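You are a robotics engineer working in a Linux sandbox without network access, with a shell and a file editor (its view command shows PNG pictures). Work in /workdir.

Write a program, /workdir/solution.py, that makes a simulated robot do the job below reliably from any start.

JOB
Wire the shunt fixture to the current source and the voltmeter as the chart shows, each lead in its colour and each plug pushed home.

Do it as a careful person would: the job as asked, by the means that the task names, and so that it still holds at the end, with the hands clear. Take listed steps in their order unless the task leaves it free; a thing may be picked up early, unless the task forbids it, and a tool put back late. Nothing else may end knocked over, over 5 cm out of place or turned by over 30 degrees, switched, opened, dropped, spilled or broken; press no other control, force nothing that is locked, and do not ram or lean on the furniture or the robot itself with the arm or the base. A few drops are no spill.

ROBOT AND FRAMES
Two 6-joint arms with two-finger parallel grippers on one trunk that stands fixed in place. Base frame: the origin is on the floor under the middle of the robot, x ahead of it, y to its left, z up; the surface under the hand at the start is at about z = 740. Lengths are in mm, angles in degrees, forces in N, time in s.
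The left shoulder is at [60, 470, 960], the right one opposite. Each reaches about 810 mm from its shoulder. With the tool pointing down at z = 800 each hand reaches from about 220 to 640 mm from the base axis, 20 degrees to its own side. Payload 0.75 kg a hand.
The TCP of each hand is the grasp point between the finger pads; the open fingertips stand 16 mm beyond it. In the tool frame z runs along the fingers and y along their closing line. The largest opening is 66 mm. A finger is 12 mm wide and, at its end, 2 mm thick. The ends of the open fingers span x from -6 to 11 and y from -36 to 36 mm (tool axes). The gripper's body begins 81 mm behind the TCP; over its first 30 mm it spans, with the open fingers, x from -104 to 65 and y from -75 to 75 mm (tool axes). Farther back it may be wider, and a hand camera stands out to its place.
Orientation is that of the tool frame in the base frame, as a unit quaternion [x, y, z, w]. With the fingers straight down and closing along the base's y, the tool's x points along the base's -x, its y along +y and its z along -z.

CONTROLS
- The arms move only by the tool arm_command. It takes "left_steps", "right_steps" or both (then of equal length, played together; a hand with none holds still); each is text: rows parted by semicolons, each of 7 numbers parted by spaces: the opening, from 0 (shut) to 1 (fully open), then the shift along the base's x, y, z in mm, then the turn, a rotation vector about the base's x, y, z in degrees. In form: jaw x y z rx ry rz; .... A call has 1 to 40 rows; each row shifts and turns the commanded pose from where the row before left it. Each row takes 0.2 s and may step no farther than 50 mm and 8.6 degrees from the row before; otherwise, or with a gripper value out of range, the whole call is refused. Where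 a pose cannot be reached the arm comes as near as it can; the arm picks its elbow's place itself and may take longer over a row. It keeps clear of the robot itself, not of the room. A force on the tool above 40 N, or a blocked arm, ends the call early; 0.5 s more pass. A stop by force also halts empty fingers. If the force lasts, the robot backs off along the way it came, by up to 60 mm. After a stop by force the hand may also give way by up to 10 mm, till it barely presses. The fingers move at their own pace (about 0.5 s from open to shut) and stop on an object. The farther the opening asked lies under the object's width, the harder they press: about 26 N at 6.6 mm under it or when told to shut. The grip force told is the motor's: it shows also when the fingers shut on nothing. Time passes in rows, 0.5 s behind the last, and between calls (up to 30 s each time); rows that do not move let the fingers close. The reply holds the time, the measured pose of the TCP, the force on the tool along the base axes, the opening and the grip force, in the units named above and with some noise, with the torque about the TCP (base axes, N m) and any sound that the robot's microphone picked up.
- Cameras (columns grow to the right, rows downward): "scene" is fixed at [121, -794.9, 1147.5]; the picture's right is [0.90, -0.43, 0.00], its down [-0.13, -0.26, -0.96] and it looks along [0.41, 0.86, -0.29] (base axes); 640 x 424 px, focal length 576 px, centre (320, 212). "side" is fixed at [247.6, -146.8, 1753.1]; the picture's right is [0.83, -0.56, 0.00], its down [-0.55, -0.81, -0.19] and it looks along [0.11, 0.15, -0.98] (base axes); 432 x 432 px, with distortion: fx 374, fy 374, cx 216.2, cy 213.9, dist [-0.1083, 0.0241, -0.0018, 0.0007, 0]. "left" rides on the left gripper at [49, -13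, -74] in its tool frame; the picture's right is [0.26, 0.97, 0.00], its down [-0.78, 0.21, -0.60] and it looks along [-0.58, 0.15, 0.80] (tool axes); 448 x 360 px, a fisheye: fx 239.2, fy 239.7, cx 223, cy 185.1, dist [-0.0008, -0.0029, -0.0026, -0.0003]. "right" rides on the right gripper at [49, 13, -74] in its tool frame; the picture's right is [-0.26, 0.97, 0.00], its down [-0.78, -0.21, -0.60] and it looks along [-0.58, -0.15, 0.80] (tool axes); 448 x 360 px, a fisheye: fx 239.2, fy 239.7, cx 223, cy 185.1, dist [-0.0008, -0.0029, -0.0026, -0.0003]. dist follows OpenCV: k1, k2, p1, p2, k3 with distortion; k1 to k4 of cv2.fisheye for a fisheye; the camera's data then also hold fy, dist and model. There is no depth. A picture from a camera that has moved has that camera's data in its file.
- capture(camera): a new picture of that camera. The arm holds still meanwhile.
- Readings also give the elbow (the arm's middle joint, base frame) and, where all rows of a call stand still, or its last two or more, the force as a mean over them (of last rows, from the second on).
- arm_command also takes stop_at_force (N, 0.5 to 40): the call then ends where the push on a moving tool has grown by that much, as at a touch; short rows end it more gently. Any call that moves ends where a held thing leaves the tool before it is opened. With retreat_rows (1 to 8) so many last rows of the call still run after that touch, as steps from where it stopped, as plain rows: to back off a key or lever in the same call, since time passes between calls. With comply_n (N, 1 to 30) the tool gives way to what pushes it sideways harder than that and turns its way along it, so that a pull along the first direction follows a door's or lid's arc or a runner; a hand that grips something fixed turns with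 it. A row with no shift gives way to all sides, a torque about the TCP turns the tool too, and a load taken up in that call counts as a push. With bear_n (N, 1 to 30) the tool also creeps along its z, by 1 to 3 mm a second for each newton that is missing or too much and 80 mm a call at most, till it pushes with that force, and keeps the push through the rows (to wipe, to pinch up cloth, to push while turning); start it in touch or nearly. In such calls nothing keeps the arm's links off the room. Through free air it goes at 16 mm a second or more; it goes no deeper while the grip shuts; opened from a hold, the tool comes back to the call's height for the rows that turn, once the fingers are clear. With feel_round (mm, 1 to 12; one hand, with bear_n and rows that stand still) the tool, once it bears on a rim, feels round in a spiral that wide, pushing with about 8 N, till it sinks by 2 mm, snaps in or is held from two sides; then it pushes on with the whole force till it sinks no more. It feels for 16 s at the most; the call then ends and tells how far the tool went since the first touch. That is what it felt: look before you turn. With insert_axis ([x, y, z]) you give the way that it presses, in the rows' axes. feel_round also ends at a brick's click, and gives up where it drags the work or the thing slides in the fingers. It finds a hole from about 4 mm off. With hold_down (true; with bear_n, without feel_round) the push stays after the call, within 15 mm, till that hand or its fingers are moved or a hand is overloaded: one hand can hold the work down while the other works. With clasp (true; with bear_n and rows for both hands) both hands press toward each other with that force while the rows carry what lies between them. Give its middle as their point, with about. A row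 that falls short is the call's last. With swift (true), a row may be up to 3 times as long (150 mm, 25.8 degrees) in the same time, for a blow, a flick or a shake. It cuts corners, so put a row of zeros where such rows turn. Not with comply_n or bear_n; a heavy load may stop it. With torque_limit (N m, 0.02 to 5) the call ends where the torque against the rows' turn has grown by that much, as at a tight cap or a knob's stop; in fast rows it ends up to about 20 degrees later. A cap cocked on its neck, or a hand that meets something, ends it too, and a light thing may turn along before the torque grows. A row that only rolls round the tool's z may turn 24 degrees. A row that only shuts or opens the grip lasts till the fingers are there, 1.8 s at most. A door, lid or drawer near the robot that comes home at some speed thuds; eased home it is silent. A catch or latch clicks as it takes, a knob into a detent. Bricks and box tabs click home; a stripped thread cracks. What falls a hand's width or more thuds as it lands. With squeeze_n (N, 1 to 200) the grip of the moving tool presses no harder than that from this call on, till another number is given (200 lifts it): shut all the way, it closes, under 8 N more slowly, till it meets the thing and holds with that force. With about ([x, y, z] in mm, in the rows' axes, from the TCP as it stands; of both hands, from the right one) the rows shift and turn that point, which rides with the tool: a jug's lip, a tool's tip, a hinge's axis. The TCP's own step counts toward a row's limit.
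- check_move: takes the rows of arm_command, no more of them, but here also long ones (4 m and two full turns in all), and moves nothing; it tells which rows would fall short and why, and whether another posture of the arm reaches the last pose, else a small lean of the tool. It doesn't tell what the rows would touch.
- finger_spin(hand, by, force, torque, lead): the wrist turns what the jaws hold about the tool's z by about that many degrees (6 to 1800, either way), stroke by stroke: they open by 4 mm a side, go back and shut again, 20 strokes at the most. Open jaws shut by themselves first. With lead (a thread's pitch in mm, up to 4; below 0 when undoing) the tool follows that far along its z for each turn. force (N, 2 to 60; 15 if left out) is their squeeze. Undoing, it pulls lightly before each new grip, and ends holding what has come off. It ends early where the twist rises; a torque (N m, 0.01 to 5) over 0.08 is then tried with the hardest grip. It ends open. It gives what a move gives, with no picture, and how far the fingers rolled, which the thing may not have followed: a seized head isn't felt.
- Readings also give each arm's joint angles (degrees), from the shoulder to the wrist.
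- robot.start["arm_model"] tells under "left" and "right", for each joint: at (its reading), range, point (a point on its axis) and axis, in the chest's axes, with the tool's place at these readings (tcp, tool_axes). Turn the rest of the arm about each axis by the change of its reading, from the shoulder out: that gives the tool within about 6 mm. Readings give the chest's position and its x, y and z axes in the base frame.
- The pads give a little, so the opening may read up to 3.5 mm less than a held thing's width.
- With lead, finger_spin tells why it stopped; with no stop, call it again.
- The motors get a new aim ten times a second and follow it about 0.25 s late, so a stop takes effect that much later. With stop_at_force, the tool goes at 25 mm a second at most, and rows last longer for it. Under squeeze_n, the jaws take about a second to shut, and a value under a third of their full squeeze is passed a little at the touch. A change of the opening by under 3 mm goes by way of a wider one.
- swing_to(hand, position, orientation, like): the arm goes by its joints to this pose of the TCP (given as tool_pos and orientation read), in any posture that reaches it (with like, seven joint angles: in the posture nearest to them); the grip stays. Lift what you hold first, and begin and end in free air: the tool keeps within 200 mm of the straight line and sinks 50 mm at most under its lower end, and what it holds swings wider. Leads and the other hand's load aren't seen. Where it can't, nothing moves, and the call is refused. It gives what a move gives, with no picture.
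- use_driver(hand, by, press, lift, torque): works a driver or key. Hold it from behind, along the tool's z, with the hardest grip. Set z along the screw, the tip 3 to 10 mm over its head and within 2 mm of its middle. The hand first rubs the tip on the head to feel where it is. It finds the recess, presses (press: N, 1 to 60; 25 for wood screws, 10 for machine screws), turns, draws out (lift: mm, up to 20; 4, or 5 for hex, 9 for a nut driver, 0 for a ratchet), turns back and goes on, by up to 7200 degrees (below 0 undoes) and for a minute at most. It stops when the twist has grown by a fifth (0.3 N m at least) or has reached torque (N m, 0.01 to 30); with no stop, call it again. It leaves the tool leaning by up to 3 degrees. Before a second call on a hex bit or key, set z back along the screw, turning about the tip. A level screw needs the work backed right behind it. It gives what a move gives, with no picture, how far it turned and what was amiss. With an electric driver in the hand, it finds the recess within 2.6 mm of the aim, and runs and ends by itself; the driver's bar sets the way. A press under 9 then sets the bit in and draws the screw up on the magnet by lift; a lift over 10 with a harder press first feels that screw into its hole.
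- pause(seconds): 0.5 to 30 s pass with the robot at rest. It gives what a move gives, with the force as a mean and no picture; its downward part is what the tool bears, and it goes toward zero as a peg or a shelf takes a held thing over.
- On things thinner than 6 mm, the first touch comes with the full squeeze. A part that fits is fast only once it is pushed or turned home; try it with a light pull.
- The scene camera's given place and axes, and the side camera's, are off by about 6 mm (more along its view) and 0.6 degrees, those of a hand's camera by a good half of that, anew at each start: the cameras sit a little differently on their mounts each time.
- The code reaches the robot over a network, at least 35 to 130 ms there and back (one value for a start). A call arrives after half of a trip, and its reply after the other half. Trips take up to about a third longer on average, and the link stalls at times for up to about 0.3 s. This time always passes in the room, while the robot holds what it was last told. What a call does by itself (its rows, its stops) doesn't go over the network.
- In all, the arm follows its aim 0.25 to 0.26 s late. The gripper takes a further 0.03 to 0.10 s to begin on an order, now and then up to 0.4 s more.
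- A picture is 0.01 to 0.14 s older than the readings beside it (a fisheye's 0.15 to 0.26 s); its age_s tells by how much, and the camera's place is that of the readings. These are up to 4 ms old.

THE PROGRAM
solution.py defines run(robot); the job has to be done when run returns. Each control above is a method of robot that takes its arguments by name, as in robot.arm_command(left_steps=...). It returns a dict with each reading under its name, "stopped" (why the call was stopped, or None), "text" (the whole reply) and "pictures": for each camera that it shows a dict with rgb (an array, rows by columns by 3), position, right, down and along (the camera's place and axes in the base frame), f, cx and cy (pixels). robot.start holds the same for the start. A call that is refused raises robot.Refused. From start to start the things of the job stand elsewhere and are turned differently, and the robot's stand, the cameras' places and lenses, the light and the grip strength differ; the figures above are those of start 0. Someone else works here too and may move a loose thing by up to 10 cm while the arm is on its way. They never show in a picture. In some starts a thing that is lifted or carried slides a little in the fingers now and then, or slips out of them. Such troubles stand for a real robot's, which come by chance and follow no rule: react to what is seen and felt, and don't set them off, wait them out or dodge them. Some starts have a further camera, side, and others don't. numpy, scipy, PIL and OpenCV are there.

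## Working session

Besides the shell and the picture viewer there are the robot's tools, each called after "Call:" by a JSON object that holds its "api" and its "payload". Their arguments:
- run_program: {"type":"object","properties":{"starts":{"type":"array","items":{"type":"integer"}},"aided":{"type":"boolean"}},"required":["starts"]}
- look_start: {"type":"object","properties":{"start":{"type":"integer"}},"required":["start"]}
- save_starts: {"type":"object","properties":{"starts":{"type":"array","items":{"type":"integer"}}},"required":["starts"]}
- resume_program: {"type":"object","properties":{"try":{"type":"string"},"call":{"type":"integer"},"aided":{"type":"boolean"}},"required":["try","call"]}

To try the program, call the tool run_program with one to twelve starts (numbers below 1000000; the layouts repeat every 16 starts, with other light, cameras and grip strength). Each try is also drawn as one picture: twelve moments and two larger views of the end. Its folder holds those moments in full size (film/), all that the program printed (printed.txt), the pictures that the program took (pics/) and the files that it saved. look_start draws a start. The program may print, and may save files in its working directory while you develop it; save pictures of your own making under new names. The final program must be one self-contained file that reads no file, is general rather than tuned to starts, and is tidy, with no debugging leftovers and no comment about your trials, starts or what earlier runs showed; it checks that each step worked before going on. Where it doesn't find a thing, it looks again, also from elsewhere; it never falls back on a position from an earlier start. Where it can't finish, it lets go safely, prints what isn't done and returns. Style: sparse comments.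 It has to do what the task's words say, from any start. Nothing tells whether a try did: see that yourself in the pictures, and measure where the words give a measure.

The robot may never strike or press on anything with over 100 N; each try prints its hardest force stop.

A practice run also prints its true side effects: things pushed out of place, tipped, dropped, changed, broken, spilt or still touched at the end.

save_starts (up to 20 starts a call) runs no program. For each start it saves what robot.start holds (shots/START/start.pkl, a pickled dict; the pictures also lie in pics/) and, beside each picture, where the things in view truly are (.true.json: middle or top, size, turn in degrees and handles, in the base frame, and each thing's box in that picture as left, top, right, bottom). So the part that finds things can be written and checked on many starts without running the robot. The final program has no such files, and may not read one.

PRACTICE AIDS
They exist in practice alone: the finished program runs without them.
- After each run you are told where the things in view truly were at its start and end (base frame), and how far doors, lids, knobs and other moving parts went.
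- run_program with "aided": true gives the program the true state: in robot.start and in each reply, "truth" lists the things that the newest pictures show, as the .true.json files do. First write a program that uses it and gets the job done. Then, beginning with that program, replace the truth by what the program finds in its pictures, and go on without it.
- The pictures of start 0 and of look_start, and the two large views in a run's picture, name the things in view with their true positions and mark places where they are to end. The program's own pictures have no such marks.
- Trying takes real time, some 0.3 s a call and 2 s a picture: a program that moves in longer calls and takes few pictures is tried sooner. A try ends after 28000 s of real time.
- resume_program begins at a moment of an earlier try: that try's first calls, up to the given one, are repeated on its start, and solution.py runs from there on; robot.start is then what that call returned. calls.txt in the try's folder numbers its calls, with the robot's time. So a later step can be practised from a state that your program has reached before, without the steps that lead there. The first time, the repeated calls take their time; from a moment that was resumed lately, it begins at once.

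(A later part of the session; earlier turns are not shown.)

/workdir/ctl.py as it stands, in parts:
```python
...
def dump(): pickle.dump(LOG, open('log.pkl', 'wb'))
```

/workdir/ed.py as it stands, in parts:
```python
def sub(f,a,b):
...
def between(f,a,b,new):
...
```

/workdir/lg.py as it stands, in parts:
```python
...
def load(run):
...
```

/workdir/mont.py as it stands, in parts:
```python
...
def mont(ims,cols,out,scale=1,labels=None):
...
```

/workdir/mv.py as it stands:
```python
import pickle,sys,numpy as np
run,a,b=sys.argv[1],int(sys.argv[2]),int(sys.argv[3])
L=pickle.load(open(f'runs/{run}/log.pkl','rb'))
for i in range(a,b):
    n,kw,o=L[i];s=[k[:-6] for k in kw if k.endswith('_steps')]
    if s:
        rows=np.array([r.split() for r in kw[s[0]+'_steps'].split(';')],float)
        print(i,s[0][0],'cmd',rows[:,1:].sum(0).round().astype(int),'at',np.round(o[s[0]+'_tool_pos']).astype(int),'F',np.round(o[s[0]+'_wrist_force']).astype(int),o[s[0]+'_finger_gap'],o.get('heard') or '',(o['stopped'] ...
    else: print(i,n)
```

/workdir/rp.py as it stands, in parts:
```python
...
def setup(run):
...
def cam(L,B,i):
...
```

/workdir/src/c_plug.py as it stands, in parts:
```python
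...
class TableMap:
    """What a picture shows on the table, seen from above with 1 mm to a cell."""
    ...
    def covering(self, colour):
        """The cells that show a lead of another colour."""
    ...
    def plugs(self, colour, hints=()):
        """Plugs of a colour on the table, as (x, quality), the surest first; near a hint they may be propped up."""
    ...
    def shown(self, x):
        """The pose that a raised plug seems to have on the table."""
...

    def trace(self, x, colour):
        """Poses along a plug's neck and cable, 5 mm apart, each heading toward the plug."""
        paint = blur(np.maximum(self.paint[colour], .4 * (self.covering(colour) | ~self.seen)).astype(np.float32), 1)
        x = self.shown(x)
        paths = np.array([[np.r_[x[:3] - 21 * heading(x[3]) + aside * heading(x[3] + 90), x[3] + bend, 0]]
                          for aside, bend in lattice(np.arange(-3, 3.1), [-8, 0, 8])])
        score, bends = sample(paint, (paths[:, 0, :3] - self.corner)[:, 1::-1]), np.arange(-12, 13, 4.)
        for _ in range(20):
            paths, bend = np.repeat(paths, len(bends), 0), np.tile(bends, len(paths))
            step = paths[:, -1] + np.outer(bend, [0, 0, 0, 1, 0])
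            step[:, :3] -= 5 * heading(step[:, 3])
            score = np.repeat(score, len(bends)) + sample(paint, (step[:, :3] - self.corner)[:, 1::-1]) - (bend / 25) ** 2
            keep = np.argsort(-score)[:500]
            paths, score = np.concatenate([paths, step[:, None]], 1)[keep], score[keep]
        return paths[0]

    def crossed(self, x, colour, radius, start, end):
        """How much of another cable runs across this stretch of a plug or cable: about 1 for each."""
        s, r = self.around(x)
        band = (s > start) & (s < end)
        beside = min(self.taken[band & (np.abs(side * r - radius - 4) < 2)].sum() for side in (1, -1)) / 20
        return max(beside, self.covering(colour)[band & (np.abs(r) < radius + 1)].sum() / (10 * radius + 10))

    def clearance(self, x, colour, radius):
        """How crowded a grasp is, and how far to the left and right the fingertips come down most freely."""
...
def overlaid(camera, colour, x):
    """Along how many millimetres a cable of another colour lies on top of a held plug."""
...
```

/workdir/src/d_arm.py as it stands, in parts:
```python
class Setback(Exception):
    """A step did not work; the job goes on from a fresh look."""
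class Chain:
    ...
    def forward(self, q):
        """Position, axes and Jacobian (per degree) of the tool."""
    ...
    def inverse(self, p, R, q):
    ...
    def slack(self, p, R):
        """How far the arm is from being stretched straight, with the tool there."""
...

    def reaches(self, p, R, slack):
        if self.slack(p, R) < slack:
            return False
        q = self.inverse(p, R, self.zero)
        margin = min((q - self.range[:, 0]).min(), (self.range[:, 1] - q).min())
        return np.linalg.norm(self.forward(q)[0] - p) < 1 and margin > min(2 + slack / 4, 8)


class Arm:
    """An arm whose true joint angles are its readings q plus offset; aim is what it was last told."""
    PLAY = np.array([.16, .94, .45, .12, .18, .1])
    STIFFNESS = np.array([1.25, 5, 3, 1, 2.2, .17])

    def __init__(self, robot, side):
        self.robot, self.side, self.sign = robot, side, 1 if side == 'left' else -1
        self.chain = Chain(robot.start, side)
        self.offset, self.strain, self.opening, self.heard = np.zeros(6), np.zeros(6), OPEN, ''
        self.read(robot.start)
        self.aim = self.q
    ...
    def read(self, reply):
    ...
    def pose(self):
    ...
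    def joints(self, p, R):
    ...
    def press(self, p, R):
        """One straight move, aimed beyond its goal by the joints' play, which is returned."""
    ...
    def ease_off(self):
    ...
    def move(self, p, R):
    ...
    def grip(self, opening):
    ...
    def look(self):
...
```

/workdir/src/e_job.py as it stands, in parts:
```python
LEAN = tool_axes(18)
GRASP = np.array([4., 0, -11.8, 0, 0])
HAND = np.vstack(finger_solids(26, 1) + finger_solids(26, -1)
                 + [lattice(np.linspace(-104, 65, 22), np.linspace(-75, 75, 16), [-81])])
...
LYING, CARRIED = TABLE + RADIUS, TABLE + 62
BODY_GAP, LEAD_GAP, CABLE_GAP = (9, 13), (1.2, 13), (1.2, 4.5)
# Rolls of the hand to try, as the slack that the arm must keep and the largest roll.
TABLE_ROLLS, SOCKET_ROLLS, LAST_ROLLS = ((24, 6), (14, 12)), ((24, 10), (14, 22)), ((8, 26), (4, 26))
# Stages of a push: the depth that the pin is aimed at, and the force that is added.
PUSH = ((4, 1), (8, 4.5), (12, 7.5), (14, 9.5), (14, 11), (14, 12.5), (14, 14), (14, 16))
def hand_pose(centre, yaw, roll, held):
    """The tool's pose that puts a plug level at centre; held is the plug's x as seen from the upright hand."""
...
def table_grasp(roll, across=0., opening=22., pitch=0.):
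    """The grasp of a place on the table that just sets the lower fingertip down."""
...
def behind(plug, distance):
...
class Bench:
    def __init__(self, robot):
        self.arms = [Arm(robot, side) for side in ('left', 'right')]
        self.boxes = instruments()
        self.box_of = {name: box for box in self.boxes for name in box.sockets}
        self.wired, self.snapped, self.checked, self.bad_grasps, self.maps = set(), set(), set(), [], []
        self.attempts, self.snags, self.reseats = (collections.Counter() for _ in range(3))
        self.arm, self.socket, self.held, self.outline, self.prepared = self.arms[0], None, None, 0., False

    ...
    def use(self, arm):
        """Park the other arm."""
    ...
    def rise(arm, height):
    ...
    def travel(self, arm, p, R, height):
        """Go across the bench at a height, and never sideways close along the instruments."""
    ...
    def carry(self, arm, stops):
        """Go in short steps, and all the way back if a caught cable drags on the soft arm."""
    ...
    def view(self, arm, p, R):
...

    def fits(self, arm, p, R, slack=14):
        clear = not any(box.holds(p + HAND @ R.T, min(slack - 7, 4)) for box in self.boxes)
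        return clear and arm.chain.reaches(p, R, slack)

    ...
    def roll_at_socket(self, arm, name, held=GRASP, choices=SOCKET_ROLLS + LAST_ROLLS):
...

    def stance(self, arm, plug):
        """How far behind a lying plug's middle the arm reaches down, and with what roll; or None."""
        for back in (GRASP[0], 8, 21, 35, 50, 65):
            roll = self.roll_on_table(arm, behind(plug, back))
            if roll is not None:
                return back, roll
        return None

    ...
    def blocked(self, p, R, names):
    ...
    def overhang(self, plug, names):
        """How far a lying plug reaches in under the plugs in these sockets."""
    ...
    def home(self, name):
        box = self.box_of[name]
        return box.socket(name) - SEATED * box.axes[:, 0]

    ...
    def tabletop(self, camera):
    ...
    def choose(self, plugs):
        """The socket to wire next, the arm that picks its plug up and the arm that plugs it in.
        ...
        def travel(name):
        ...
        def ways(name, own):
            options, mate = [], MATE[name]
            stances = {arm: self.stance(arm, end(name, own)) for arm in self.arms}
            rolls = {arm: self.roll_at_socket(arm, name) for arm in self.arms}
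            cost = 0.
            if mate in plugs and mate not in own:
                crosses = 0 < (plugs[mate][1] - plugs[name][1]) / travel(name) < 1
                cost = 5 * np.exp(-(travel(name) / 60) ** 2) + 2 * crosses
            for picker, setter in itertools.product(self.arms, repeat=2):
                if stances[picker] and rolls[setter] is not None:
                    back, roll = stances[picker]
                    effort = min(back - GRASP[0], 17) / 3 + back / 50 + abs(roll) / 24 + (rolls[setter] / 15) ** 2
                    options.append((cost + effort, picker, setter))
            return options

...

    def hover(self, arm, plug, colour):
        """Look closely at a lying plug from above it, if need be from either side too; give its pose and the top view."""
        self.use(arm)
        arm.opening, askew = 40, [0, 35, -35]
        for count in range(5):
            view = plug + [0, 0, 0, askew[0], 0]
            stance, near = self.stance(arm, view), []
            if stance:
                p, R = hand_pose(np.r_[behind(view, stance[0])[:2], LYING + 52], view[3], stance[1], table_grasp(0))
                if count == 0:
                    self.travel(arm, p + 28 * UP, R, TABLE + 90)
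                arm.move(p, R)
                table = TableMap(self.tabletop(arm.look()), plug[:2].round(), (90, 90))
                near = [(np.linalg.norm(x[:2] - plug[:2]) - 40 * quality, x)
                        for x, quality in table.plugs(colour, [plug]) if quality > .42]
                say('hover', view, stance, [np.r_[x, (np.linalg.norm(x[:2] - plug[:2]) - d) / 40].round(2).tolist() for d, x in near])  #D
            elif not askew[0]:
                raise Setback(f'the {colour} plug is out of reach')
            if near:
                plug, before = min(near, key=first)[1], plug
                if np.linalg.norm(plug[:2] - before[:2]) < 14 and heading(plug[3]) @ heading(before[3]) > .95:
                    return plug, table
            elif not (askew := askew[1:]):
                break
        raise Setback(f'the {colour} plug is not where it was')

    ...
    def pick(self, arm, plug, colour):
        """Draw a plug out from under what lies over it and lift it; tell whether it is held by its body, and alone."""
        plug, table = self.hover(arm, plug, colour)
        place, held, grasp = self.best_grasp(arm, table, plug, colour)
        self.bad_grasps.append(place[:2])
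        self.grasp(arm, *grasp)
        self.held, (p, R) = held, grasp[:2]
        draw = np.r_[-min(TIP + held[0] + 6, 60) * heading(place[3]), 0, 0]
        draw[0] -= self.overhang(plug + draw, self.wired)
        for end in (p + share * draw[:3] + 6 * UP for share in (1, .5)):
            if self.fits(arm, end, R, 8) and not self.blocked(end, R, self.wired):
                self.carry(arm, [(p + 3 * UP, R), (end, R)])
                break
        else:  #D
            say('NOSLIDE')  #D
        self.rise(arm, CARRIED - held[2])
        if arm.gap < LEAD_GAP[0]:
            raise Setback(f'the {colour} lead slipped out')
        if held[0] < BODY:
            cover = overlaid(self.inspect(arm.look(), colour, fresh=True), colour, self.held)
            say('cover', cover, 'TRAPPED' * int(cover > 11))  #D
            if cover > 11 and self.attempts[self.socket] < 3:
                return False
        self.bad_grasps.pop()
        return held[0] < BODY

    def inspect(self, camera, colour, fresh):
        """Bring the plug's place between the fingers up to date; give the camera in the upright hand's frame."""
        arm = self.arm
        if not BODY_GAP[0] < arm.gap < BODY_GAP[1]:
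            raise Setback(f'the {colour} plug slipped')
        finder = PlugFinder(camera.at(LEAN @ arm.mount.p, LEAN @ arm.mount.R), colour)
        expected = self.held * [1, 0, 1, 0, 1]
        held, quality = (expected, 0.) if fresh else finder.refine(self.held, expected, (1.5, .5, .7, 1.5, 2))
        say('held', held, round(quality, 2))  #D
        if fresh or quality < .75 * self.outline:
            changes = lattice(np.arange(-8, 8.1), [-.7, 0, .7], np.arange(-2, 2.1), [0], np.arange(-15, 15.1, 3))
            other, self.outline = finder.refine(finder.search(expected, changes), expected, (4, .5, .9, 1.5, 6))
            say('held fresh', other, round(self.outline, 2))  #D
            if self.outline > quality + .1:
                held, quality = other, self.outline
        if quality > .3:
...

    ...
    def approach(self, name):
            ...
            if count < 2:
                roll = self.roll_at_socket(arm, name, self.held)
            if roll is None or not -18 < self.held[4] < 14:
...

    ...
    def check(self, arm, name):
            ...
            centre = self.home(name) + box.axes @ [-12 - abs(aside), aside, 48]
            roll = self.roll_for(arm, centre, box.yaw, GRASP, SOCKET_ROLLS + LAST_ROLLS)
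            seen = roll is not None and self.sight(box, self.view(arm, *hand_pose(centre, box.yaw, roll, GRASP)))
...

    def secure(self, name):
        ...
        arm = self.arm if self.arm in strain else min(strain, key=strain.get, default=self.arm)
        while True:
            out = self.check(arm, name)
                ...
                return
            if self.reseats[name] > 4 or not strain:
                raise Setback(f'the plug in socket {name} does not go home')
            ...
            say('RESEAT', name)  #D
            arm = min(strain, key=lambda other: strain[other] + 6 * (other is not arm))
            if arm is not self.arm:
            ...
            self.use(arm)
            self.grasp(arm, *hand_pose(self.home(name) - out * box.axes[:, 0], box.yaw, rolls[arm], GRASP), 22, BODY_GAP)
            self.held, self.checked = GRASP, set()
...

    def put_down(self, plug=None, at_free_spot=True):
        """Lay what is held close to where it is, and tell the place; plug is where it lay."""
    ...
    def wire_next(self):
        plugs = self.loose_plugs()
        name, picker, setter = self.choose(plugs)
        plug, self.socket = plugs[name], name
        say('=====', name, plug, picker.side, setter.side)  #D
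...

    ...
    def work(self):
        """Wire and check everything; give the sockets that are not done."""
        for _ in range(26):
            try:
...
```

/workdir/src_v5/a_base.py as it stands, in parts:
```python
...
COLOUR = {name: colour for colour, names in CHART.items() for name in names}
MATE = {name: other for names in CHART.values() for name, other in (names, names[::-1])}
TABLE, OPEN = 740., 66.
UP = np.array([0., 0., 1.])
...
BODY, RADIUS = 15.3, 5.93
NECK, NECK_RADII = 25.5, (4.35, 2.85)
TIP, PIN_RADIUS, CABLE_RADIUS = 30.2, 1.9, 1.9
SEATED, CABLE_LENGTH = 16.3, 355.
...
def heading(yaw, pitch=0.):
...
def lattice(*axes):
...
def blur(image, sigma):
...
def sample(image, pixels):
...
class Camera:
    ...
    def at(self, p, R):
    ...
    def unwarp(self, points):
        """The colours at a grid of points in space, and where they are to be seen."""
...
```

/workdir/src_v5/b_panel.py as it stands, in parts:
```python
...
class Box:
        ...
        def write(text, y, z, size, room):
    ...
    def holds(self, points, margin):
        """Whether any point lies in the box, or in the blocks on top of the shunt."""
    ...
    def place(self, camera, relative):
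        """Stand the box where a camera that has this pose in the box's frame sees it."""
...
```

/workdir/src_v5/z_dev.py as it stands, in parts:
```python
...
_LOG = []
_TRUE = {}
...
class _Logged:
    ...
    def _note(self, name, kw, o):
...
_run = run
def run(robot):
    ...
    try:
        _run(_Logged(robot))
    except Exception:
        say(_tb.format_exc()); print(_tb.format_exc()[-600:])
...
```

```bash
cd /workdir; cat > e8.py <<'E'
from ed import *
f='e_job.py'
between(f,'''# Rolls of the hand to try''','''# Stages of a push''','''# Rolls of the hand to try: the largest roll, and the room to keep (arm's slack, joints' range, gap to the boxes).
ROOMY, FAIR, SCANT = (24, 8, 4), (14, 8, 4), (8, 8, 4)
TABLE_ROLLS, SOCKET_ROLLS = ((6, ROOMY), (12, FAIR)), ((10, ROOMY), (22, FAIR), (26, SCANT))
TIGHT_ROLLS = (26, (14, 6, 2)), (26, (8, 4, -2))
''')
between(f,'''    def fits(''','''    def stance(''','''    def fits(self, arm, p, R, room=FAIR):
        return not any(box.holds(p + HAND @ R.T, room[2]) for box in self.boxes) and arm.chain.reaches(p, R, *room[:2])

    def roll_for(self, arm, centre, yaw, held, choices=SOCKET_ROLLS + TIGHT_ROLLS):
        """The least roll that brings a plug there within the arm's reach, or None."""
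        for limit, room in choices:
            for roll in sorted(np.arange(-limit, limit + 1, 2.), key=abs):
                if abs(yaw) < 140 and self.fits(arm, *hand_pose(centre, yaw, roll, held), room):
                    return roll
        return None

    def roll_on_table(self, arm, place, pitch=0.):
        return self.roll_for(arm, np.r_[place[:2], LYING], place[3], table_grasp(0, pitch=pitch), TABLE_ROLLS)

    def socket_rolls(self, name):
        """The arms that reach a socket, each with its roll; a tight fit counts only if there is no other."""
        for choices in (SOCKET_ROLLS, TIGHT_ROLLS):
            rolls = {arm: roll for arm in self.arms
                     if (roll := self.roll_for(arm, self.home(name), self.box_of[name].yaw, GRASP, choices)) is not None}
            if rolls:
                break
        return rolls

''')
sub(f,'''            rolls = {arm: self.roll_at_socket(arm, name) for arm in self.arms}
            cost = 0.
''','''            rolls, cost = self.socket_rolls(name), 0.
''')
sub(f,'''itertools.product(self.arms, repeat=2):
                if stances[picker] and rolls[setter] is not None:''','''itertools.product(self.arms, rolls):
                if stances[picker]:''')
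sub(f,"self.fits(arm, end, R, 8)","self.fits(arm, end, R, SCANT)")
sub(f,"roll = self.roll_at_socket(arm, name, self.held)","roll = self.roll_for(arm, self.home(name), box.yaw, self.held)")
sub(f,"box.yaw, GRASP, SOCKET_ROLLS + LAST_ROLLS)","box.yaw, GRASP)")
between(f,'''        box = self.box_of[name]
        rolls = {arm: self.roll_at_socket''','''        while True:''','''        box, rolls = self.box_of[name], self.socket_rolls(name)
        arm = self.arm if self.arm in rolls else min(rolls, key=lambda other: abs(rolls[other]), default=self.arm)
''')
sub(f,"or not strain:","or not rolls:")
sub(f,"min(strain, key=lambda other: strain[other] + 6","min(rolls, key=lambda other: abs(rolls[other]) + 6")
f='d_arm.py'
between(f,'''    def reaches(''','''

class Arm''','''    def reaches(self, p, R, slack, margin):
        if self.slack(p, R) < slack:
            return False
        q = self.inverse(p, R, self.zero)
        return np.linalg.norm(self.forward(q)[0] - p) < 1 and np.all((q[:, None] - self.range) * [1, -1] > margin)
''')
E
python3 e8.py; grep -n "roll_at_socket\|LAST_ROLLS" src/*.py; python3 t39.py | cut -c1-120; cat > t50.py <<'E'
from rp import *
for r in ('014_start26','014_start20','014_start39'):
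    L,B,out=setup(r);B.prepared=True
    print({n:{a.side[0]:r for a,r in B.socket_rolls(n).items()} for n in COLOUR})
E
python3 t50.py
```

```text
0 plan COM(rr 0.1) C(rr 0.2) PLUS(ll 1.6) A(rr 1.7) D(lr 7.1) MINUS(ll 0.1) B(rr 3.4) VOLTS(rr 0.1)
1 plan B(rr 0.3) VOLTS(rr 0.1) COM(rr 1.3) C(rr 0.4) PLUS(ll 2.4) A(rr 2.9) D(lr 3.3) MINUS(ll 0.1)
2 plan COM(rr 0.5) C(ll 0.5) PLUS(ll 2.0) A(rr 1.8) D(lr 2.5) MINUS(ll 0.1) B(rr 3.9) VOLTS(rr 0.2)
3 plan PLUS(ll 0.3) A(rl 1.4) COM(rr 1.1) C(rr 4.1) D(lr 4.3) MINUS(ll 0.1) B(rr 1.9) VOLTS(rr 0.1)
4 plan PLUS(rl 1.1) A(rr 1.2) COM(rr 0.2) C(rr 0.9) D(lr 3.7) MINUS(ll 0.1) B(rr 0.3) VOLTS(rr 0.1)
5 plan PLUS(ll 0.2) A(ll 0.2) D(lr 4.5) MINUS(ll 0.1) C(ll 4.9) COM(rr 1.9) B(rr 2.8) VOLTS(rr 2.3)
6 plan PLUS(ll 0.2) A(ll 0.1) B(rr 0.2) VOLTS(rr 0.1) COM(rr 6.0) C(ll 3.4) D(rr 5.5) MINUS(ll 1.1)
7 plan PLUS(rl 1.1) A(rr 1.5) D(lr 1.9) MINUS(ll 0.1) VOLTS(rr 2.9) B(rr 0.2) COM(rr 4.1) C(rr 4.9)
8 plan B(rr 0.2) VOLTS(rr 0.1) COM(rr 3.3) C(ll 0.5) PLUS(ll 5.6) A(rr 2.0) D(lr 4.0) MINUS(ll 0.1)
9 plan D(lr 1.1) MINUS(ll 0.1) COM(rr 0.4) C(ll 0.6) PLUS(ll 5.4) A(rr 1.9) B(rr 3.4) VOLTS(rr 0.1)
10 plan PLUS(ll 0.3) A(rr 1.5) B(rr 0.2) VOLTS(rr 0.1) COM(rr 5.1) C(rr 4.0) D(lr 4.7) MINUS(ll 0.1)
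11 plan B(rr 0.3) VOLTS(rr 0.1) COM(rr 0.6) C(ll 0.5) PLUS(ll 5.1) A(rr 2.3) D(lr 3.2) MINUS(ll 0.1)
12 plan PLUS(ll 0.2) A(rl 1.4) D(lr 1.9) MINUS(ll 0.1) B(rr 0.2) VOLTS(rr 0.2) COM(rr 4.4) C(rr 4.6)
13 plan PLUS(ll 0.1) A(ll 0.2) COM(rr 0.8) C(rr 4.6) D(lr 3.6) MINUS(ll 0.1) B(rr 4.6) VOLTS(rr 0.5)
14 plan PLUS(rl 1.1) A(rl 1.4) COM(rr 0.1) C(rr 0.3) D(rr 1.5) MINUS(ll 0.1) B(rr 0.5) VOLTS(rr 0.1)
15 plan PLUS(ll 0.3) A(rl 1.4) B(rr 0.2) VOLTS(rr 0.1) COM(rr 4.9) C(rr 3.3) D(lr 3.2) MINUS(ll 0.1)
3.613950729370117
{'PLUS': {'l': 0.0}, 'A': {'l': 12.0, 'r': 18.0}, 'C': {'l': -10.0, 'r': 0.0}, 'COM': {'r': 0.0}, 'B': {'l': 0.0, 'r': 10.0}, 'VOLTS': {'r': 0.0}, 'MINUS': {'l': 0.0}, 'D': {'r': 0.0}}
{'PLUS': {'l': 0.0, 'r': 20.0}, 'A': {'r': 16.0}, 'C': {'r': 0.0}, 'COM': {'r': 0.0}, 'B': {'l': -18.0, 'r': 0.0}, 'VOLTS': {'r': 0.0}, 'MINUS': {'l': 0.0}, 'D': {'r': 0.0}}
{'PLUS': {'l': 0.0}, 'A': {'r': 18.0}, 'C': {'l': -10.0, 'r': 0.0}, 'COM': {'r': 0.0}, 'B': {'l': 0.0, 'r': 8.0}, 'VOLTS': {'r': 4.0}, 'MINUS': {'l': 0.0}, 'D': {'r': 0.0}}
```

```bash
cd /workdir; cat > e8.py <<'E'
from ed import *
f='c_plug.py'
between(f,'''    def trace(''','''    def crossed(''','''    def painted(self, places, colour):
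        return sample(self.paint[colour], places[:, 1::-1] - self.corner[1::-1])

    def trace(self, x, colour, steps=20, doubt=3):
        """Poses along a plug's neck and cable, 5 mm apart, each heading toward the plug; x may be off by doubt."""
        paint = blur(np.maximum(self.paint[colour], .4 * (self.covering(colour) | ~self.seen)).astype(np.float32), 1)
        x = self.shown(x)
        paths = np.array([[np.r_[x[:3] - 21 * heading(x[3]) + aside * heading(x[3] + 90), x[3] + bend, 0]]
                          for aside, bend in lattice(np.arange(-doubt, doubt + 1), np.arange(-5 - doubt, 6 + doubt, 8))])
        score, bends = sample(paint, (paths[:, 0, :3] - self.corner)[:, 1::-1]), np.arange(-12, 13, 4.)
        for _ in range(steps):
            paths, bend = np.repeat(paths, len(bends), 0), np.tile(bends, len(paths))
            step = paths[:, -1] + np.outer(bend, [0, 0, 0, 1, 0])
            step[:, :3] -= 5 * heading(step[:, 3])
            score = np.repeat(score, len(bends)) + sample(paint, (step[:, :3] - self.corner)[:, 1::-1]) - (bend / 25) ** 2
            order = np.argsort(-score)
            keep = order[np.sort(np.unique((step[order] / [1, 1, 1, 4, 1]).round(), axis=0, return_index=True)[1])[:800]]
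            paths, score = np.concatenate([paths, step[:, None]], 1)[keep], score[keep]
        paths[..., 3] = (paths[..., 3] + 180) % 360 - 180
        return paths[0]

''')
f='e_job.py'
between(f,'''    def hover(''','''    def inspect(''','''    def top_view(self, arm, place):
        """A close look at a place on the table with the hand along it, or None if it is out of reach."""
        stance = self.stance(arm, place)
        if not stance:
            return None
        self.use(arm)
        arm.opening = 40
        p, R = hand_pose(np.r_[behind(place, stance[0])[:2], LYING + 52], place[3], stance[1], table_grasp(0))
        if np.linalg.norm(p - arm.pose[0]) > 25:
            self.travel(arm, p + 28 * UP, R, TABLE + 90)
        arm.move(p, R)
        return TableMap(self.tabletop(arm.look()), place[:2].round(), (90, 90))

    def hover(self, arm, plug, colour):
        """Look closely at a lying plug, if need be from either side too; give its pose and the top view."""
        askew = [0, 35, -35]
        for _ in range(5):
            table = self.top_view(arm, plug + [0, 0, 0, askew[0], 0])
            near = [(np.linalg.norm(x[:2] - plug[:2]) - 40 * quality, x)
                    for x, quality in (table.plugs(colour, [plug]) if table else []) if quality > .42]
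            say('hover', plug, askew[0], [np.r_[x, (np.linalg.norm(x[:2] - plug[:2]) - d) / 40].round(2).tolist() for d, x in near])  #D
            if near:
                plug, before = min(near, key=first)[1], plug
                if np.linalg.norm(plug[:2] - before[:2]) < 14 and heading(plug[3]) @ heading(before[3]) > .95:
                    return plug, table
            elif not (askew := askew[1:]):
                break
        raise Setback(f'the {colour} plug is not where it was, or out of reach')

    def best_grasp(self, arm, table, places, colour):
        """Choose among places on a lead, each given as pose, distance from the plug's middle, radius and cost."""
        options = []
        for place, back, radius, cost in places:
            crowd, left, right = table.clearance(place, colour, radius)
            cost += crowd + sum(1.5 * np.exp(-((place[:2] - bad) ** 2).sum() / 50) for bad in self.bad_grasps)
            cost += (back > BODY) * 3 * (1 - table.painted(place[None], colour)[0])
            options.append((cost, place, back, left, right))
        for cost, place, back, left, right in sorted(options, key=first):
            centre = np.r_[place[:2], max(LYING, place[2] - 4)]
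            for pitch in (place[4] - np.clip(place[4], -12, 3), 0):
                roll = self.roll_on_table(arm, place, pitch)
                if roll is None or cost > 5:
                    continue
                across, raised = (right - left) / 2, place[2] - centre[2]
                held = table_grasp(roll, across, left + right, pitch)
                p, R = hand_pose(centre, place[3], roll, held)
                if not self.blocked(p, R, self.wired):
                    landing = table.landing(place, colour) if back < BODY else None
                    say('grasp', 'cost %.2f' % cost, 'back', back, 'roll', roll, 'room %.1f %.1f' % (left, right), 'pitch %.0f' % pitch, 'landing', landing)  #D
                    wedge = () if landing is None else (across + landing, 2 * RADIUS + max(raised, 0))
                    return place, np.r_[back, 0, held[2] + raised, 0, place[4] - pitch], (p, R, left + right, back, *wedge)
        raise Setback(f'the fingers cannot get at the {colour} lead')

    @staticmethod
    def grasp(arm, p, R, opening, back, aside=0., low=17.):
        """Take hold of a lead, back from its plug's middle.

        Over a plug the fingers come down shut, so that they part the cables overhead. A cable may lie on others, so
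        there they come down open, and try higher up if they get nothing.
        """
        thin, thick = BODY_GAP if back < BODY else LEAD_GAP if back < NECK + 8 else CABLE_GAP
        arm.grip(1 if back < BODY else opening)
        for height in sorted({42, 28, 17, low}, reverse=True):
            arm.step(p + R @ LEAN.T @ [-height / 2, aside, height], R)
        say('over', arm.pose[0] - p - R @ LEAN.T @ [-low / 2, aside, low])  #D
        arm.grip(opening)
        if abs(aside) > 1:
            arm.step(p + R @ LEAN.T @ [-low / 2, 0, low], R)
        arm.press(p - .7 * UP, R)
        high = arm.pose[0][2] - p[2]
        if high > 1.5:
            arm.press(p - (.7 + min(high, 4)) * UP, R)
        high = arm.pose[0][2] - p[2]
        say('down', arm.pose[0] - p, arm.gap)  #D
        arm.ease_off()
        if high > 3.5 and back < BODY:
            raise Setback('something lies in the way of the fingers')
        arm.grip(0)
        say('grip', arm.pose[0] - p, arm.gap)  #D
        for height in (10, 20):
            if back > BODY and arm.gap < thin:
                arm.grip(opening)
                arm.step(p + R @ LEAN.T @ [-height / 2, 0, height], R)
                arm.grip(0)
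                say('grip', arm.pose[0] - p, arm.gap)  #D
        if not thin < arm.gap < thick:
            raise Setback('the fingers did not close on the lead alone')

    def take(self, arm, table, places, colour):
        """Draw a lead out from under what lies over it and lift it; tell whether its plug is in hand, and alone."""
        place, held, grasp = self.best_grasp(arm, table, places, colour)
        self.bad_grasps.append(place[:2])
        self.grasp(arm, *grasp)
        self.held, (p, R) = held, arm.pose
        draw = -min(TIP + held[0] + 6, 60) * heading(place[3])
        draw[0] -= min(self.overhang(behind(place, -held[0]) + np.r_[draw, 0, 0], self.wired), 40)
        for end in (p + share * draw + 6 * UP for share in (1, .5)):
            if self.fits(arm, end, R, SCANT) and not self.blocked(end, R, self.wired):
                self.carry(arm, [(p + 3 * UP, R), (end, R)])
                break
        else:  #D
            say('NOSLIDE')  #D
        self.rise(arm, CARRIED - held[2])
        if arm.gap < LEAD_GAP[0]:
            raise Setback(f'the {colour} lead slipped out')
        if held[0] < BODY:
            cover = overlaid(self.inspect(arm.look(), colour, fresh=True), colour, self.held)
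            say('cover', cover, 'TRAPPED' * int(cover > 11))  #D
            if cover > 11 and self.attempts[self.socket] < 3:
                return False
        self.bad_grasps.pop()
        return held[0] < BODY

    def pick(self, arm, plug, colour):
        """Take a lying plug by its body if that is free and in reach, or else by its neck or cable."""
        plug, table = self.hover(arm, plug, colour)
        places = [(behind(plug, back), back, RADIUS, .012 * abs(back - GRASP[0])) for back in (4, 0, 8)]
        places += [(place, 21 + 5 * i, CABLE_RADIUS if i > 1 else NECK_RADII[i], 2 + .05 * i)
                   for i, place in enumerate(table.trace(plug, colour)[:12])]
        return self.take(arm, table, places, colour)

    def fish(self, name):
        """Follow a lead from its wired end, and draw the other plug into the open by the cable."""
        colour, options = COLOUR[name], []
        start, wish = np.r_[self.home(MATE[name]), self.box_of[MATE[name]].yaw, 0], (90, 130, 60)[self.fished[name] % 3]
        self.fished[name] += 1
        table, path = max(((table, table.trace(start, colour, 68)) for table in self.maps),
                          key=lambda fit: fit[0].painted(fit[1], colour).sum())
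        path[:, 3] = path[:, 3] % 360 - 180
        backs = CABLE_LENGTH + 30 - 5 * np.arange(len(path))
        for place, back, paint in list(zip(path, backs, table.painted(path, colour)))[40::2]:
            for arm in self.arms:
                roll = self.roll_on_table(arm, place)
                if roll is not None and paint > .5 and not self.blocked(*hand_pose(place[:3], place[3], roll, GRASP), self.wired):
                    crowd = table.clearance(place, colour, CABLE_RADIUS)[0]
                    options.append((abs(back - wish) / 40 + abs(roll) / 12 + abs(place[3]) / 90 + crowd, arm, place, back))
        if not options:
            raise Setback(f'the {colour} cable cannot be followed')
        _, arm, place, back = min(options, key=first)
        say('FISH', name, arm.side, place, back)  #D
        table = self.top_view(arm, behind(place, -GRASP[0]))
        path = table.trace(behind(place, -46), colour, doubt=19)[:12]
        self.take(arm, table, [(x, min(back - 25 + 5 * i, 130), CABLE_RADIUS, 0) for i, x in enumerate(path) if back + 5 * i > 60], colour)
        self.put_down()

''')
sub(f,"rolls[arm], GRASP), 22, BODY_GAP)","rolls[arm], GRASP), 22, GRASP[0])")
sub(f,"self.attempts, self.snags, self.reseats = (collections.Counter() for _ in range(3))","self.attempts, self.snags, self.fished, self.reseats = (collections.Counter() for _ in range(4))")
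sub(f,'''        name, picker, setter = self.choose(plugs)
''','''        for name in (MATE[other] for other in sorted(self.wired) if MATE[other] not in self.wired):
            stranded = name not in plugs or not any(self.stance(arm, plugs[name]) for arm in self.arms)
            if (stranded or self.attempts[name] > 3 * self.fished[name] + 2) and (self.fished[name] < 3 or len(plugs) < 2):
                self.socket = name
                return self.fish(name)
        name, picker, setter = self.choose(plugs)
''')
between(f,'''        for _ in range(26):''','''            try:''','''        most, fruitless = 0, 0
        while fruitless < 14:
            most, fruitless = (len(self.wired), 0) if len(self.wired) > most else (most, fruitless + 1)
''')
E
python3 e8.py; python3 build.py; cat > t51.py <<'E'
from rp import *
def say(*a): print(*a)
ims=[]
for run,name in (('014_start9','C'),('014_start22','C'),('014_start38','C'),('014_start39','B'),('014_start26','A')):
    L,B,out=setup(run);B.prepared=True
    I=[int(l.split()[0]) for l in out.splitlines() if ' loose ' in l]
    j=[k for k,i in enumerate(I) if i>{'014_start9':560,'014_start22':450,'014_start38':520,'014_start39':665,'014_start26':460}[run]][0]
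    caps=[i for i in range(I[j-1]+1,I[j]+1) if L[i][0]=='capture'][-10:]
    B.wired=set(COLOUR)-{name}
    B.maps=[TableMap(B.tabletop(cam(L,B,i)),(380,0),(160,350)) for i in caps]
    colour=COLOUR[name];start=np.r_[B.home(MATE[name]),B.box_of[MATE[name]].yaw,0];t0=time.time()
    table,path=max(((t,t.trace(start,colour,68)) for t in B.maps),key=lambda f:f[0].painted(f[1],colour).sum())
    print(run,len(caps),time.time()-t0,table.painted(path,colour).sum())
    im=(table.camera.unwarp(table.points)[0]*255*(.5+.5*table.seen[...,None])).astype(np.uint8)[...,::-1].copy()
    for k,p in enumerate(path): cv2.circle(im,(int(p[1]-table.corner[1]),int(p[0]-table.corner[0])),1,(0,255,0) if k>=40 else (255,0,255),-1)
    def tv(arm,place): cv2.circle(im,(int(place[1]-table.corner[1]),int(place[0]-table.corner[0])),8,(255,255,255),1); raise Setback('x')
    B.top_view=tv
    for n in range(3):
        try: B.fish(name)
        except Setback as e: print(e) if str(e)!='x' else 0
    ims.append(im[::-1,::-1].copy())
mont(ims,2,'v/a.png',1.1,['']*5)
E
python3 t51.py
```

```text
1624 lines
014_start9 10 13.140389204025269 57.177563
014_start22 3 4.547679424285889 58.51497
014_start38 10 16.20853567123413 55.68183
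014_start39 7 9.305431604385376 60.985207
014_start26 3 2.9747540950775146 56.214092
```

View /workdir/v/a.png

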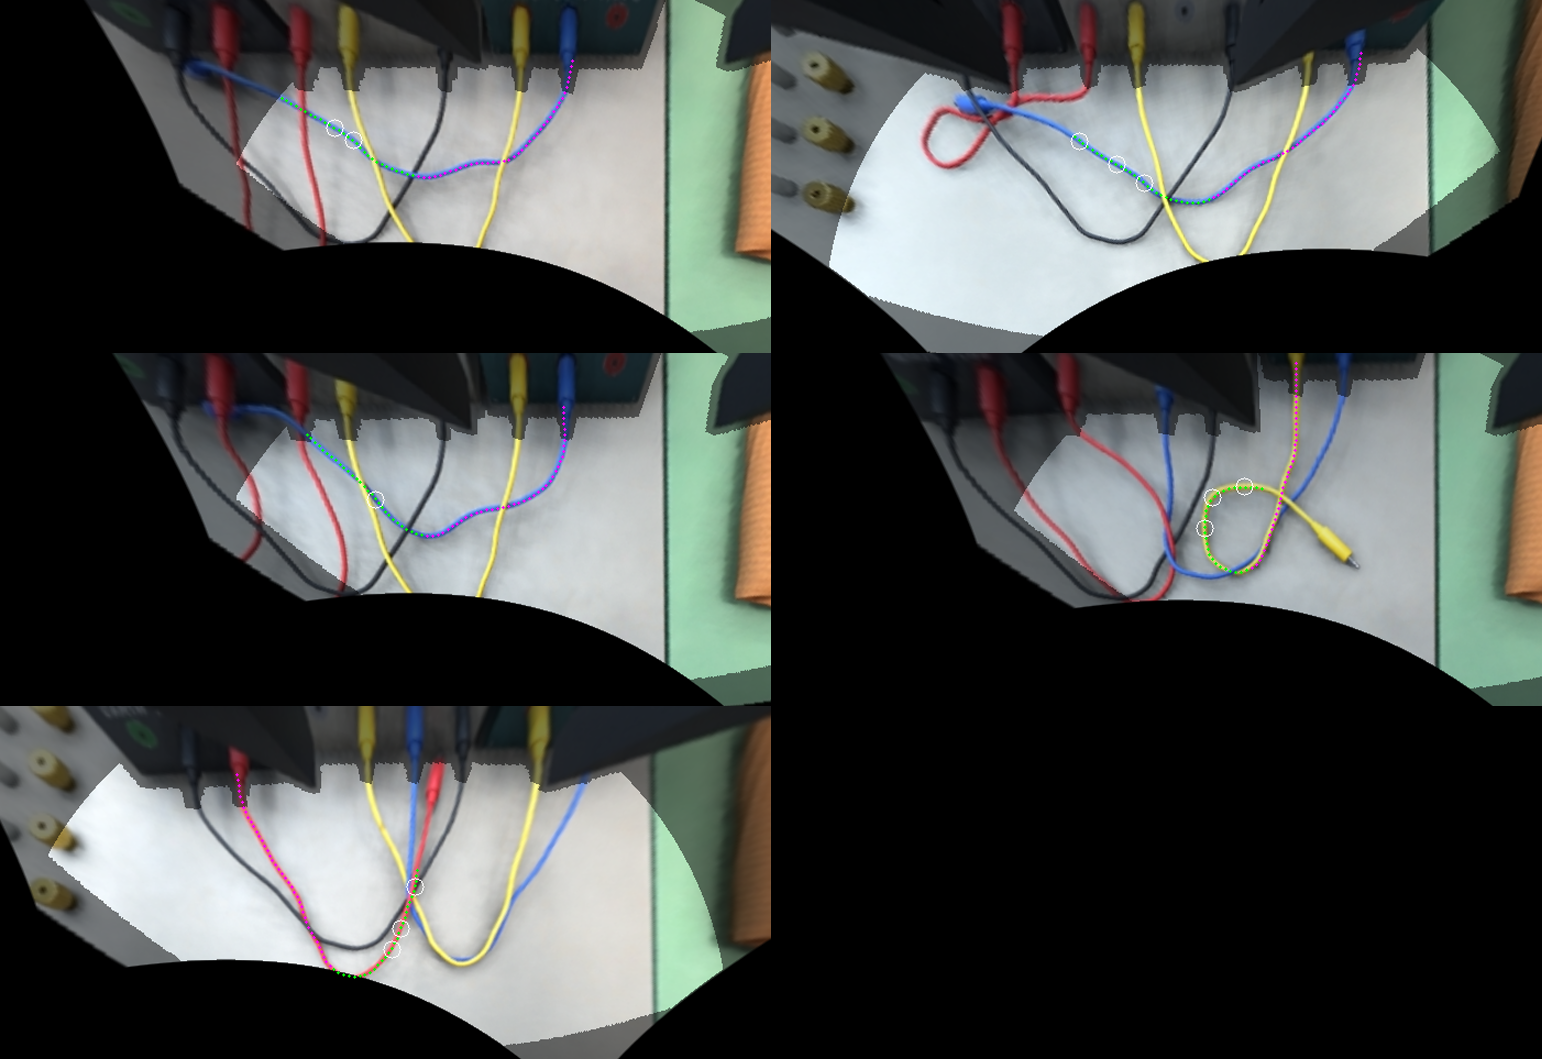

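```bash
cd /workdir; cat > e8.py <<'E'
from ed import *
f='e_job.py'
sub(f,"table.trace(start, colour, 68)","table.trace(start, colour, 74)")
sub(f,"backs = CABLE_LENGTH + 30 - 5 * np.arange(len(path))","backs = 50 + 5 * np.arange(len(path))[::-1]")
sub(f,"[40::2]","[50::2]")
E
python3 e8.py
cat >> src/z_dev.py <<'E'


def _resumed(robot):
    import glob
    states = [_pickle.load(open(f, 'rb')) for f in glob.glob('/workdir/resume/*.pkl')]
    st = min(states, key=lambda s: abs(s['t'] - robot.start['t']))
    logged = _Logged(robot); logged.start = st['start']; _LOG.clear(); logged._note('start', {}, st['start']); _TRUE.update(st['true'])
    B = Bench(logged); B.prepared, B.wired = True, st['wired']
    for arm, (p, R, offset, q, aim, gap) in zip(B.arms, st['arms']):
        arm.mount = arm.mount.at(p, R); arm.offset, arm.q, arm.aim, arm.gap = offset, q, aim, gap
    for b, (o, y) in zip(B.boxes, st['boxes']): b.origin, b.yaw = o, y
    B.arm = B.arms[st['arm']]; B.snapped = set(B.wired)
    for l in st['lines']: print(l, file=_OUT)
    say('resumed', st['run'], st['t'], robot.start['t'])
    print(B.work())
E
python3 - <<'E'
import re
s=open('/workdir/src/z_dev.py').read()
s=s.replace("        _run(_Logged(robot))\n","        _resumed(robot) if robot.start['t'] > 5 else _run(_Logged(robot))\n")
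open('/workdir/src/z_dev.py','w').write(s)
E
mkdir -p resume; cat > mk_rs.py <<'E'
from rp import *
# mk_rs.py run idx wired...
run,i=sys.argv[1],int(sys.argv[2]);L,B,out=setup(run)
wired=set(COLOUR)-set(sys.argv[3].split(','))
arms=[];true={}
for e in L[:i+1]:
    for t in e[2].get('truth') or []: true[t['name']]=t
for a in B.arms:
    J=[j for j in joints(L,a.side) if j[0]<=i][-1];a.read(L[J[0]][2])
    arms.append((a.mount.p,a.mount.R,a.offset,a.q,a.q+np.clip(J[3],-a.PLAY,a.PLAY),a.gap))
k=i
while L[k][0]!='arm_command': k-=1
st=dict(run=run,t=L[i][2]['t'],start=L[0][2],wired=wired,arms=arms,boxes=[(b.origin,b.yaw) for b in B.boxes],arm=int('right_steps' in L[k][1]),true=true,lines=[l for l in out.splitlines() if ' mount ' in l or ' calibrated ' in l])
pickle.dump(st,open(f'resume/{run}.pkl','wb'));print(run,i,L[i][0],st['t'],wired)
E
grep -m1 -n "SETBACK no plug" runs/014_start38/out.txt runs/014_start39/out.txt runs/014_start22/out.txt; grep -E " check " runs/014_start38/out.txt | tail -1;  sed -n '1,3p;484,488p' runs/014_start38/calls.txt | cut -c1-100; python3 mv.py 014_start38 483 488 | cut -c1-80;  python3 mv.py 014_start39 659 666 | cut -c1-80; python3 build.py
```

```text
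runs/014_start38/out.txt:249:497 SETBACK no plug is in sight and within reach
runs/014_start39/out.txt:343:674 SETBACK no plug is in sight and within reach
runs/014_start22/out.txt:247:425 SETBACK no plug is in sight and within reach
471 check VOLTS [ 0.86 -0.12  0.    0.01 -0.05] 0.89 T [-14.    0.   -0.1] yaw 0 tilt 89 box [553.0, -165.0]
1 2.8 s arm_command
2 5.1 s arm_command
3 8.3 s arm_command
484 1115.0 s capture
485 1121.4 s arm_command
486 1121.5 s capture
487 1124.1 s arm_command
488 1124.1 s capture
483 r cmd [-26 168 -19  -2 -21   0] at [ 272 -116  922] F [-3 -7  0] 65.6  
484 capture
485 r cmd [ 84 -61 -98   0 -15  -1] at [ 356 -172  829] F [-1  2  4] 65.6  
486 capture
487 r cmd [  3 162   0   0   0   0] at [359 -16 822] F [-3 -9  3] 65.6  
659 r cmd [ 5  6 -8  1  0  0] at [ 344 -126  759] F [-3 -5  3] 11.9  
660 r cmd [-1  1  2  0  0  0] at [ 344 -126  760] F [-2 -3  1] 11.9  
661 r cmd [0 0 0 0 0 0] at [ 345 -125  760] F [1 1 1] 18.6  
662 r cmd [ 4  6 33  1 -1  0] at [ 346 -123  782] F [ 1  2 -5] 18.6  
663 r cmd [ 2  3 36  0  0  0] at [ 349 -118  819] F [ 2  5 -4] 18.5  
664 r cmd [0 0 0 0 0 0] at [ 349 -118  820] F [ 3  6 -5] 18.5  
665 r cmd [ 0 -1 21  0  0  0] at [ 349 -118  840] F [ 1  2 -5] 18.5  
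1639 lines
```

```bash
cd /workdir; python3 mk_rs.py 014_start38 471 C; python3 mk_rs.py 014_start39 665 B
```

```text
014_start39 665 arm_command 1461.0 {'D', 'PLUS', 'MINUS', 'VOLTS', 'COM', 'A', 'C'}
Traceback (most recent call last):
  File "/workdir/mk_rs.py", line 13, in <module>
    st=dict(run=run,t=L[i][2]['t'],start=L[0][2],wired=wired,arms=arms,boxes=[(b.origin,b.yaw) for b in B.boxes],arm=int('right_steps' in L[k][1]),true=true,lines=[l for l in out.splitlines() if ' mount ' in l or ' calibrated ' in l])
                      ~~~~~~~^^^^^
KeyError: 't'
```

Call:
{"api": "resume_program", "payload": {"try": "014_start38", "call": 471, "aided": true}}

```text
start 38: the program ran to its end; ended at 2875 s after 742 calls; force stops 0; side effects: none; picture: runs/015_start38/film.png
truly, at the start (base frame, mm): red patch lead middle [261.0, -40.0, 743.0]; red banana plug middle [375.0, -11.0, 746.0], turned -88.0 degrees; red banana plug middle [377.0, -59.0, 746.0], turned -88.0 degrees; black patch lead middle [225.0, 128.0, 742.0]; black banana plug middle [341.0, 146.0, 746.0], turned -93.0 degrees; black banana plug middle [339.0, 99.0, 746.0], turned -93.0 degrees; yellow patch lead middle [291.0, -146.0, 743.0]; yellow banana plug middle [405.0, -175.0, 746.0], turned -116.0 degrees; yellow banana plug middle [384.0, -218.0, 746.0], turned -116.0 degrees; blue patch lead middle [313.0, 65.0, 743.0]; blue banana plug middle [429.0, 90.0, 746.0], turned -91.0 degrees; blue banana plug middle [428.0, 42.0, 746.0], turned -91.0 degrees; bench voltmeter middle [553.0, -165.0, 787.0], turned -90.0 degrees; shunt fixture middle [553.0, -10.0, 797.0], turned -90.0 degrees; brass thumb nut middle [365.0, 287.0, 750.0], turned -90.0 degrees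; current source middle [553.0, 145.0, 787.0], turned -90.0 degrees
truly, at the end (base frame, mm): red patch lead middle [380.0, 38.0, 748.0]; red banana plug middle [455.0, -44.0, 746.0], turned -146.0 degrees; red banana plug middle [490.0, 42.0, 776.0], turned -84.0 degrees; black patch lead middle [331.0, -13.0, 744.0]; black banana plug middle [329.0, 147.0, 746.0], turned -14.0 degrees; black banana plug middle [480.0, -76.0, 746.0], turned -102.0 degrees; yellow patch lead middle [333.0, -86.0, 753.0]; yellow banana plug middle [404.0, -9.0, 749.0], turned -71.0 degrees; yellow banana plug middle [474.0, -133.0, 776.0], turned -86.0 degrees; blue patch lead middle [372.0, -56.0, 753.0]; blue banana plug middle [449.0, 100.0, 747.0], turned -47.0 degrees; blue banana plug middle [472.0, -171.0, 775.0], turned -88.0 degrees; brass thumb nut middle [365.0, 287.0, 750.0], turned -90.0 degrees; steel pillar middle [380.0, 340.0, 752.0], turned -90.0 degrees; brass thumb nut middle [420.0, 287.0, 750.0], turned -90.0 degrees; red test board middle [310.0, 410.0, 748.0], turned -94.0 degrees
Trying again: socket B is not where it was
Trying again: socket B is not where it was
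Trying again: socket B is not where it was
Trying again: the fingers did not close on the lead alone
Trying again: socket B is not where it was
Trying again: socket B is not where it was
Trying again: socket B is not where it was
Trying again: socket B is not where it was
Trying again: socket B is not where it was
Trying again: the yellow cable cannot be followed
Trying again: socket B is not where it was
Trying again: socket B is not where it was
Trying again: socket B is not where it was
['B']
```

```bash
cd /workdir; ls runs | tail -2; d=$(ls -d runs/* | tail -1); grep -v -E ' sight | over | mount | calibrated | held | approach | push ' $d/out.txt | cut -c1-190 | head -60
```

```text
014_start9
015_start38
0 resumed 014_start39 1461.0 1085.4
1 MOVE miss [114.34 -12.6    1.69]
11 MOVE miss [ 9.54 -2.13 -8.05]
17 loose yel(452,7,8 q0.89 FALSE) yellow MISSED[475.0, 7.0, 747.0] yaw -79.0 tilt 86
17 plan B(ll 6.2)
17 ===== B [452.22   6.72 745.17   7.58  -5.95] left left
20 hover [452.22   6.72 745.17   7.58  -5.95] 0 [[483.74, 3.56, 746.55, 11.22, -1.44, 0.52]]
22 hover [483.74   3.56 746.55  11.22  -1.44] 0 [[483.06, 4.85, 746.52, 11.28, -0.17, 0.57]]
22 grasp cost 2.51 back 71 roll -2.0 room 7.4 7.4 pitch 0 landing None
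28 down [-1.89  1.15  0.15] 15.3
30 grip [-2.7   3.25  0.69] 1.7
34 carry [2, 3, 4, 5]
35 spot [402.    -6.   745.93  15.13   0.  ] 1.28 [422.36  -7.59 745.93  15.13   0.  ]
36 carry [1]
39 lay [402.    -6.   745.93  15.13   0.  ] 0.0 [ 0.36  0.89 -0.31] 1.7
47 hover [402.    -6.   745.93  15.13   0.  ] 0 [[403.37, -7.15, 746.32, 26.29, 0.89, 0.89]]
47 grasp cost 0.00 back 4 roll -2.0 room 11.4 11.4 pitch 0 landing None
53 down [-0.89  0.48  0.42] 22.9
55 grip [-0.8   1.68  0.54] 10.8
58 carry [5, 1, 9]
59 MOVE miss [  3.8  -10.23  18.2 ]
61 cover 0 
63 carry [2, 1]
64 SETBACK socket B is not where it was
64 spot [338.     0.   745.93 -14.56   0.  ] 0.5 [382.88  11.2  745.93   0.44   0.  ]
66 carry [1, 1]
69 lay [338.     0.   745.93 -14.56   0.  ] 0.0 [-0.09  0.99  0.01] 10.7
89 MOVE miss [-1.91 -1.27 12.73]
92 loose yel(363,-3,44 q0.93 FALSE) yel-extra(352,28,39 q0.85 FALSE) yel-extra(497,280,-159 q0.10 FALSE) yellow MISSED[350.0, 12.0, 747.0] yaw -45.0 tilt 87
92 plan B(ll 5.6)
92 ===== B [363.36  -3.18 745.91  44.46  -0.18] left left
96 hover [363.36  -3.18 745.91  44.46  -0.18] 0 [[356.98, 11.82, 745.91, 43.64, -0.03, 0.86]]
98 hover [356.98  11.82 745.91  43.64  -0.03] 0 [[357.36, 11.2, 746.58, 43.7, -0.06, 0.89]]
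98 grasp cost 0.06 back 8 roll 0.0 room 11.4 11.4 pitch 0 landing None
104 down [-0.99 -0.87  0.83] 23.0
106 grip [-1.29 -0.87  1.03] 10.9
108 carry [1, 0]
110 cover 0 
113 carry [2, 2, 1]
114 SETBACK socket B is not where it was
114 spot [394.   -30.   745.93 -13.95   0.  ] 0.59 [381.16  10.98 745.93   1.05   0.  ]
116 carry [1, 1]
119 lay [394.   -30.   745.93 -13.95   0.  ] 0.0 [ 0.75 -0.77  1.42] 10.9
140 MOVE miss [-0.81 -0.76 13.23]
143 loose yel(406,-37,1 q0.92 FALSE) yel-extra(392,-13,-5 q0.86) yel-extra(497,281,-161 q0.10 FALSE)
143 plan B(ll 10.5)
143 ===== B [406.42 -36.66 746.15   1.36  -1.14] left left
147 MOVE miss [ -3.08   3.26 -19.08]
149 hover [406.42 -36.66 746.15   1.36  -1.14] 0 [[399.92, -27.79, 746.38, 1.28, 0.53, 0.82]]
149 grasp cost 0.29 back 4 roll 0.0 room 11.4 11.4 pitch 0 landing 0
156 down [-0.47  2.59  0.51] 22.8
158 grip [-0.77  2.39  0.31] 11.0
161 carry [3, 4, 3]
163 cover 0 
165 carry [1, 1]
166 SETBACK socket B is not where it was
166 spot [338.    -6.   745.93   0.64   0.  ] 0.68 [383.1   11.07 745.93   0.64   0.  ]
168 carry [2, 1]
171 lay [338.    -6.   745.93   0.64   0.  ] 0.0 [-1.08  0.06  0.56] 10.9
191 MOVE miss [-0.39 -0.95 13.55]
```

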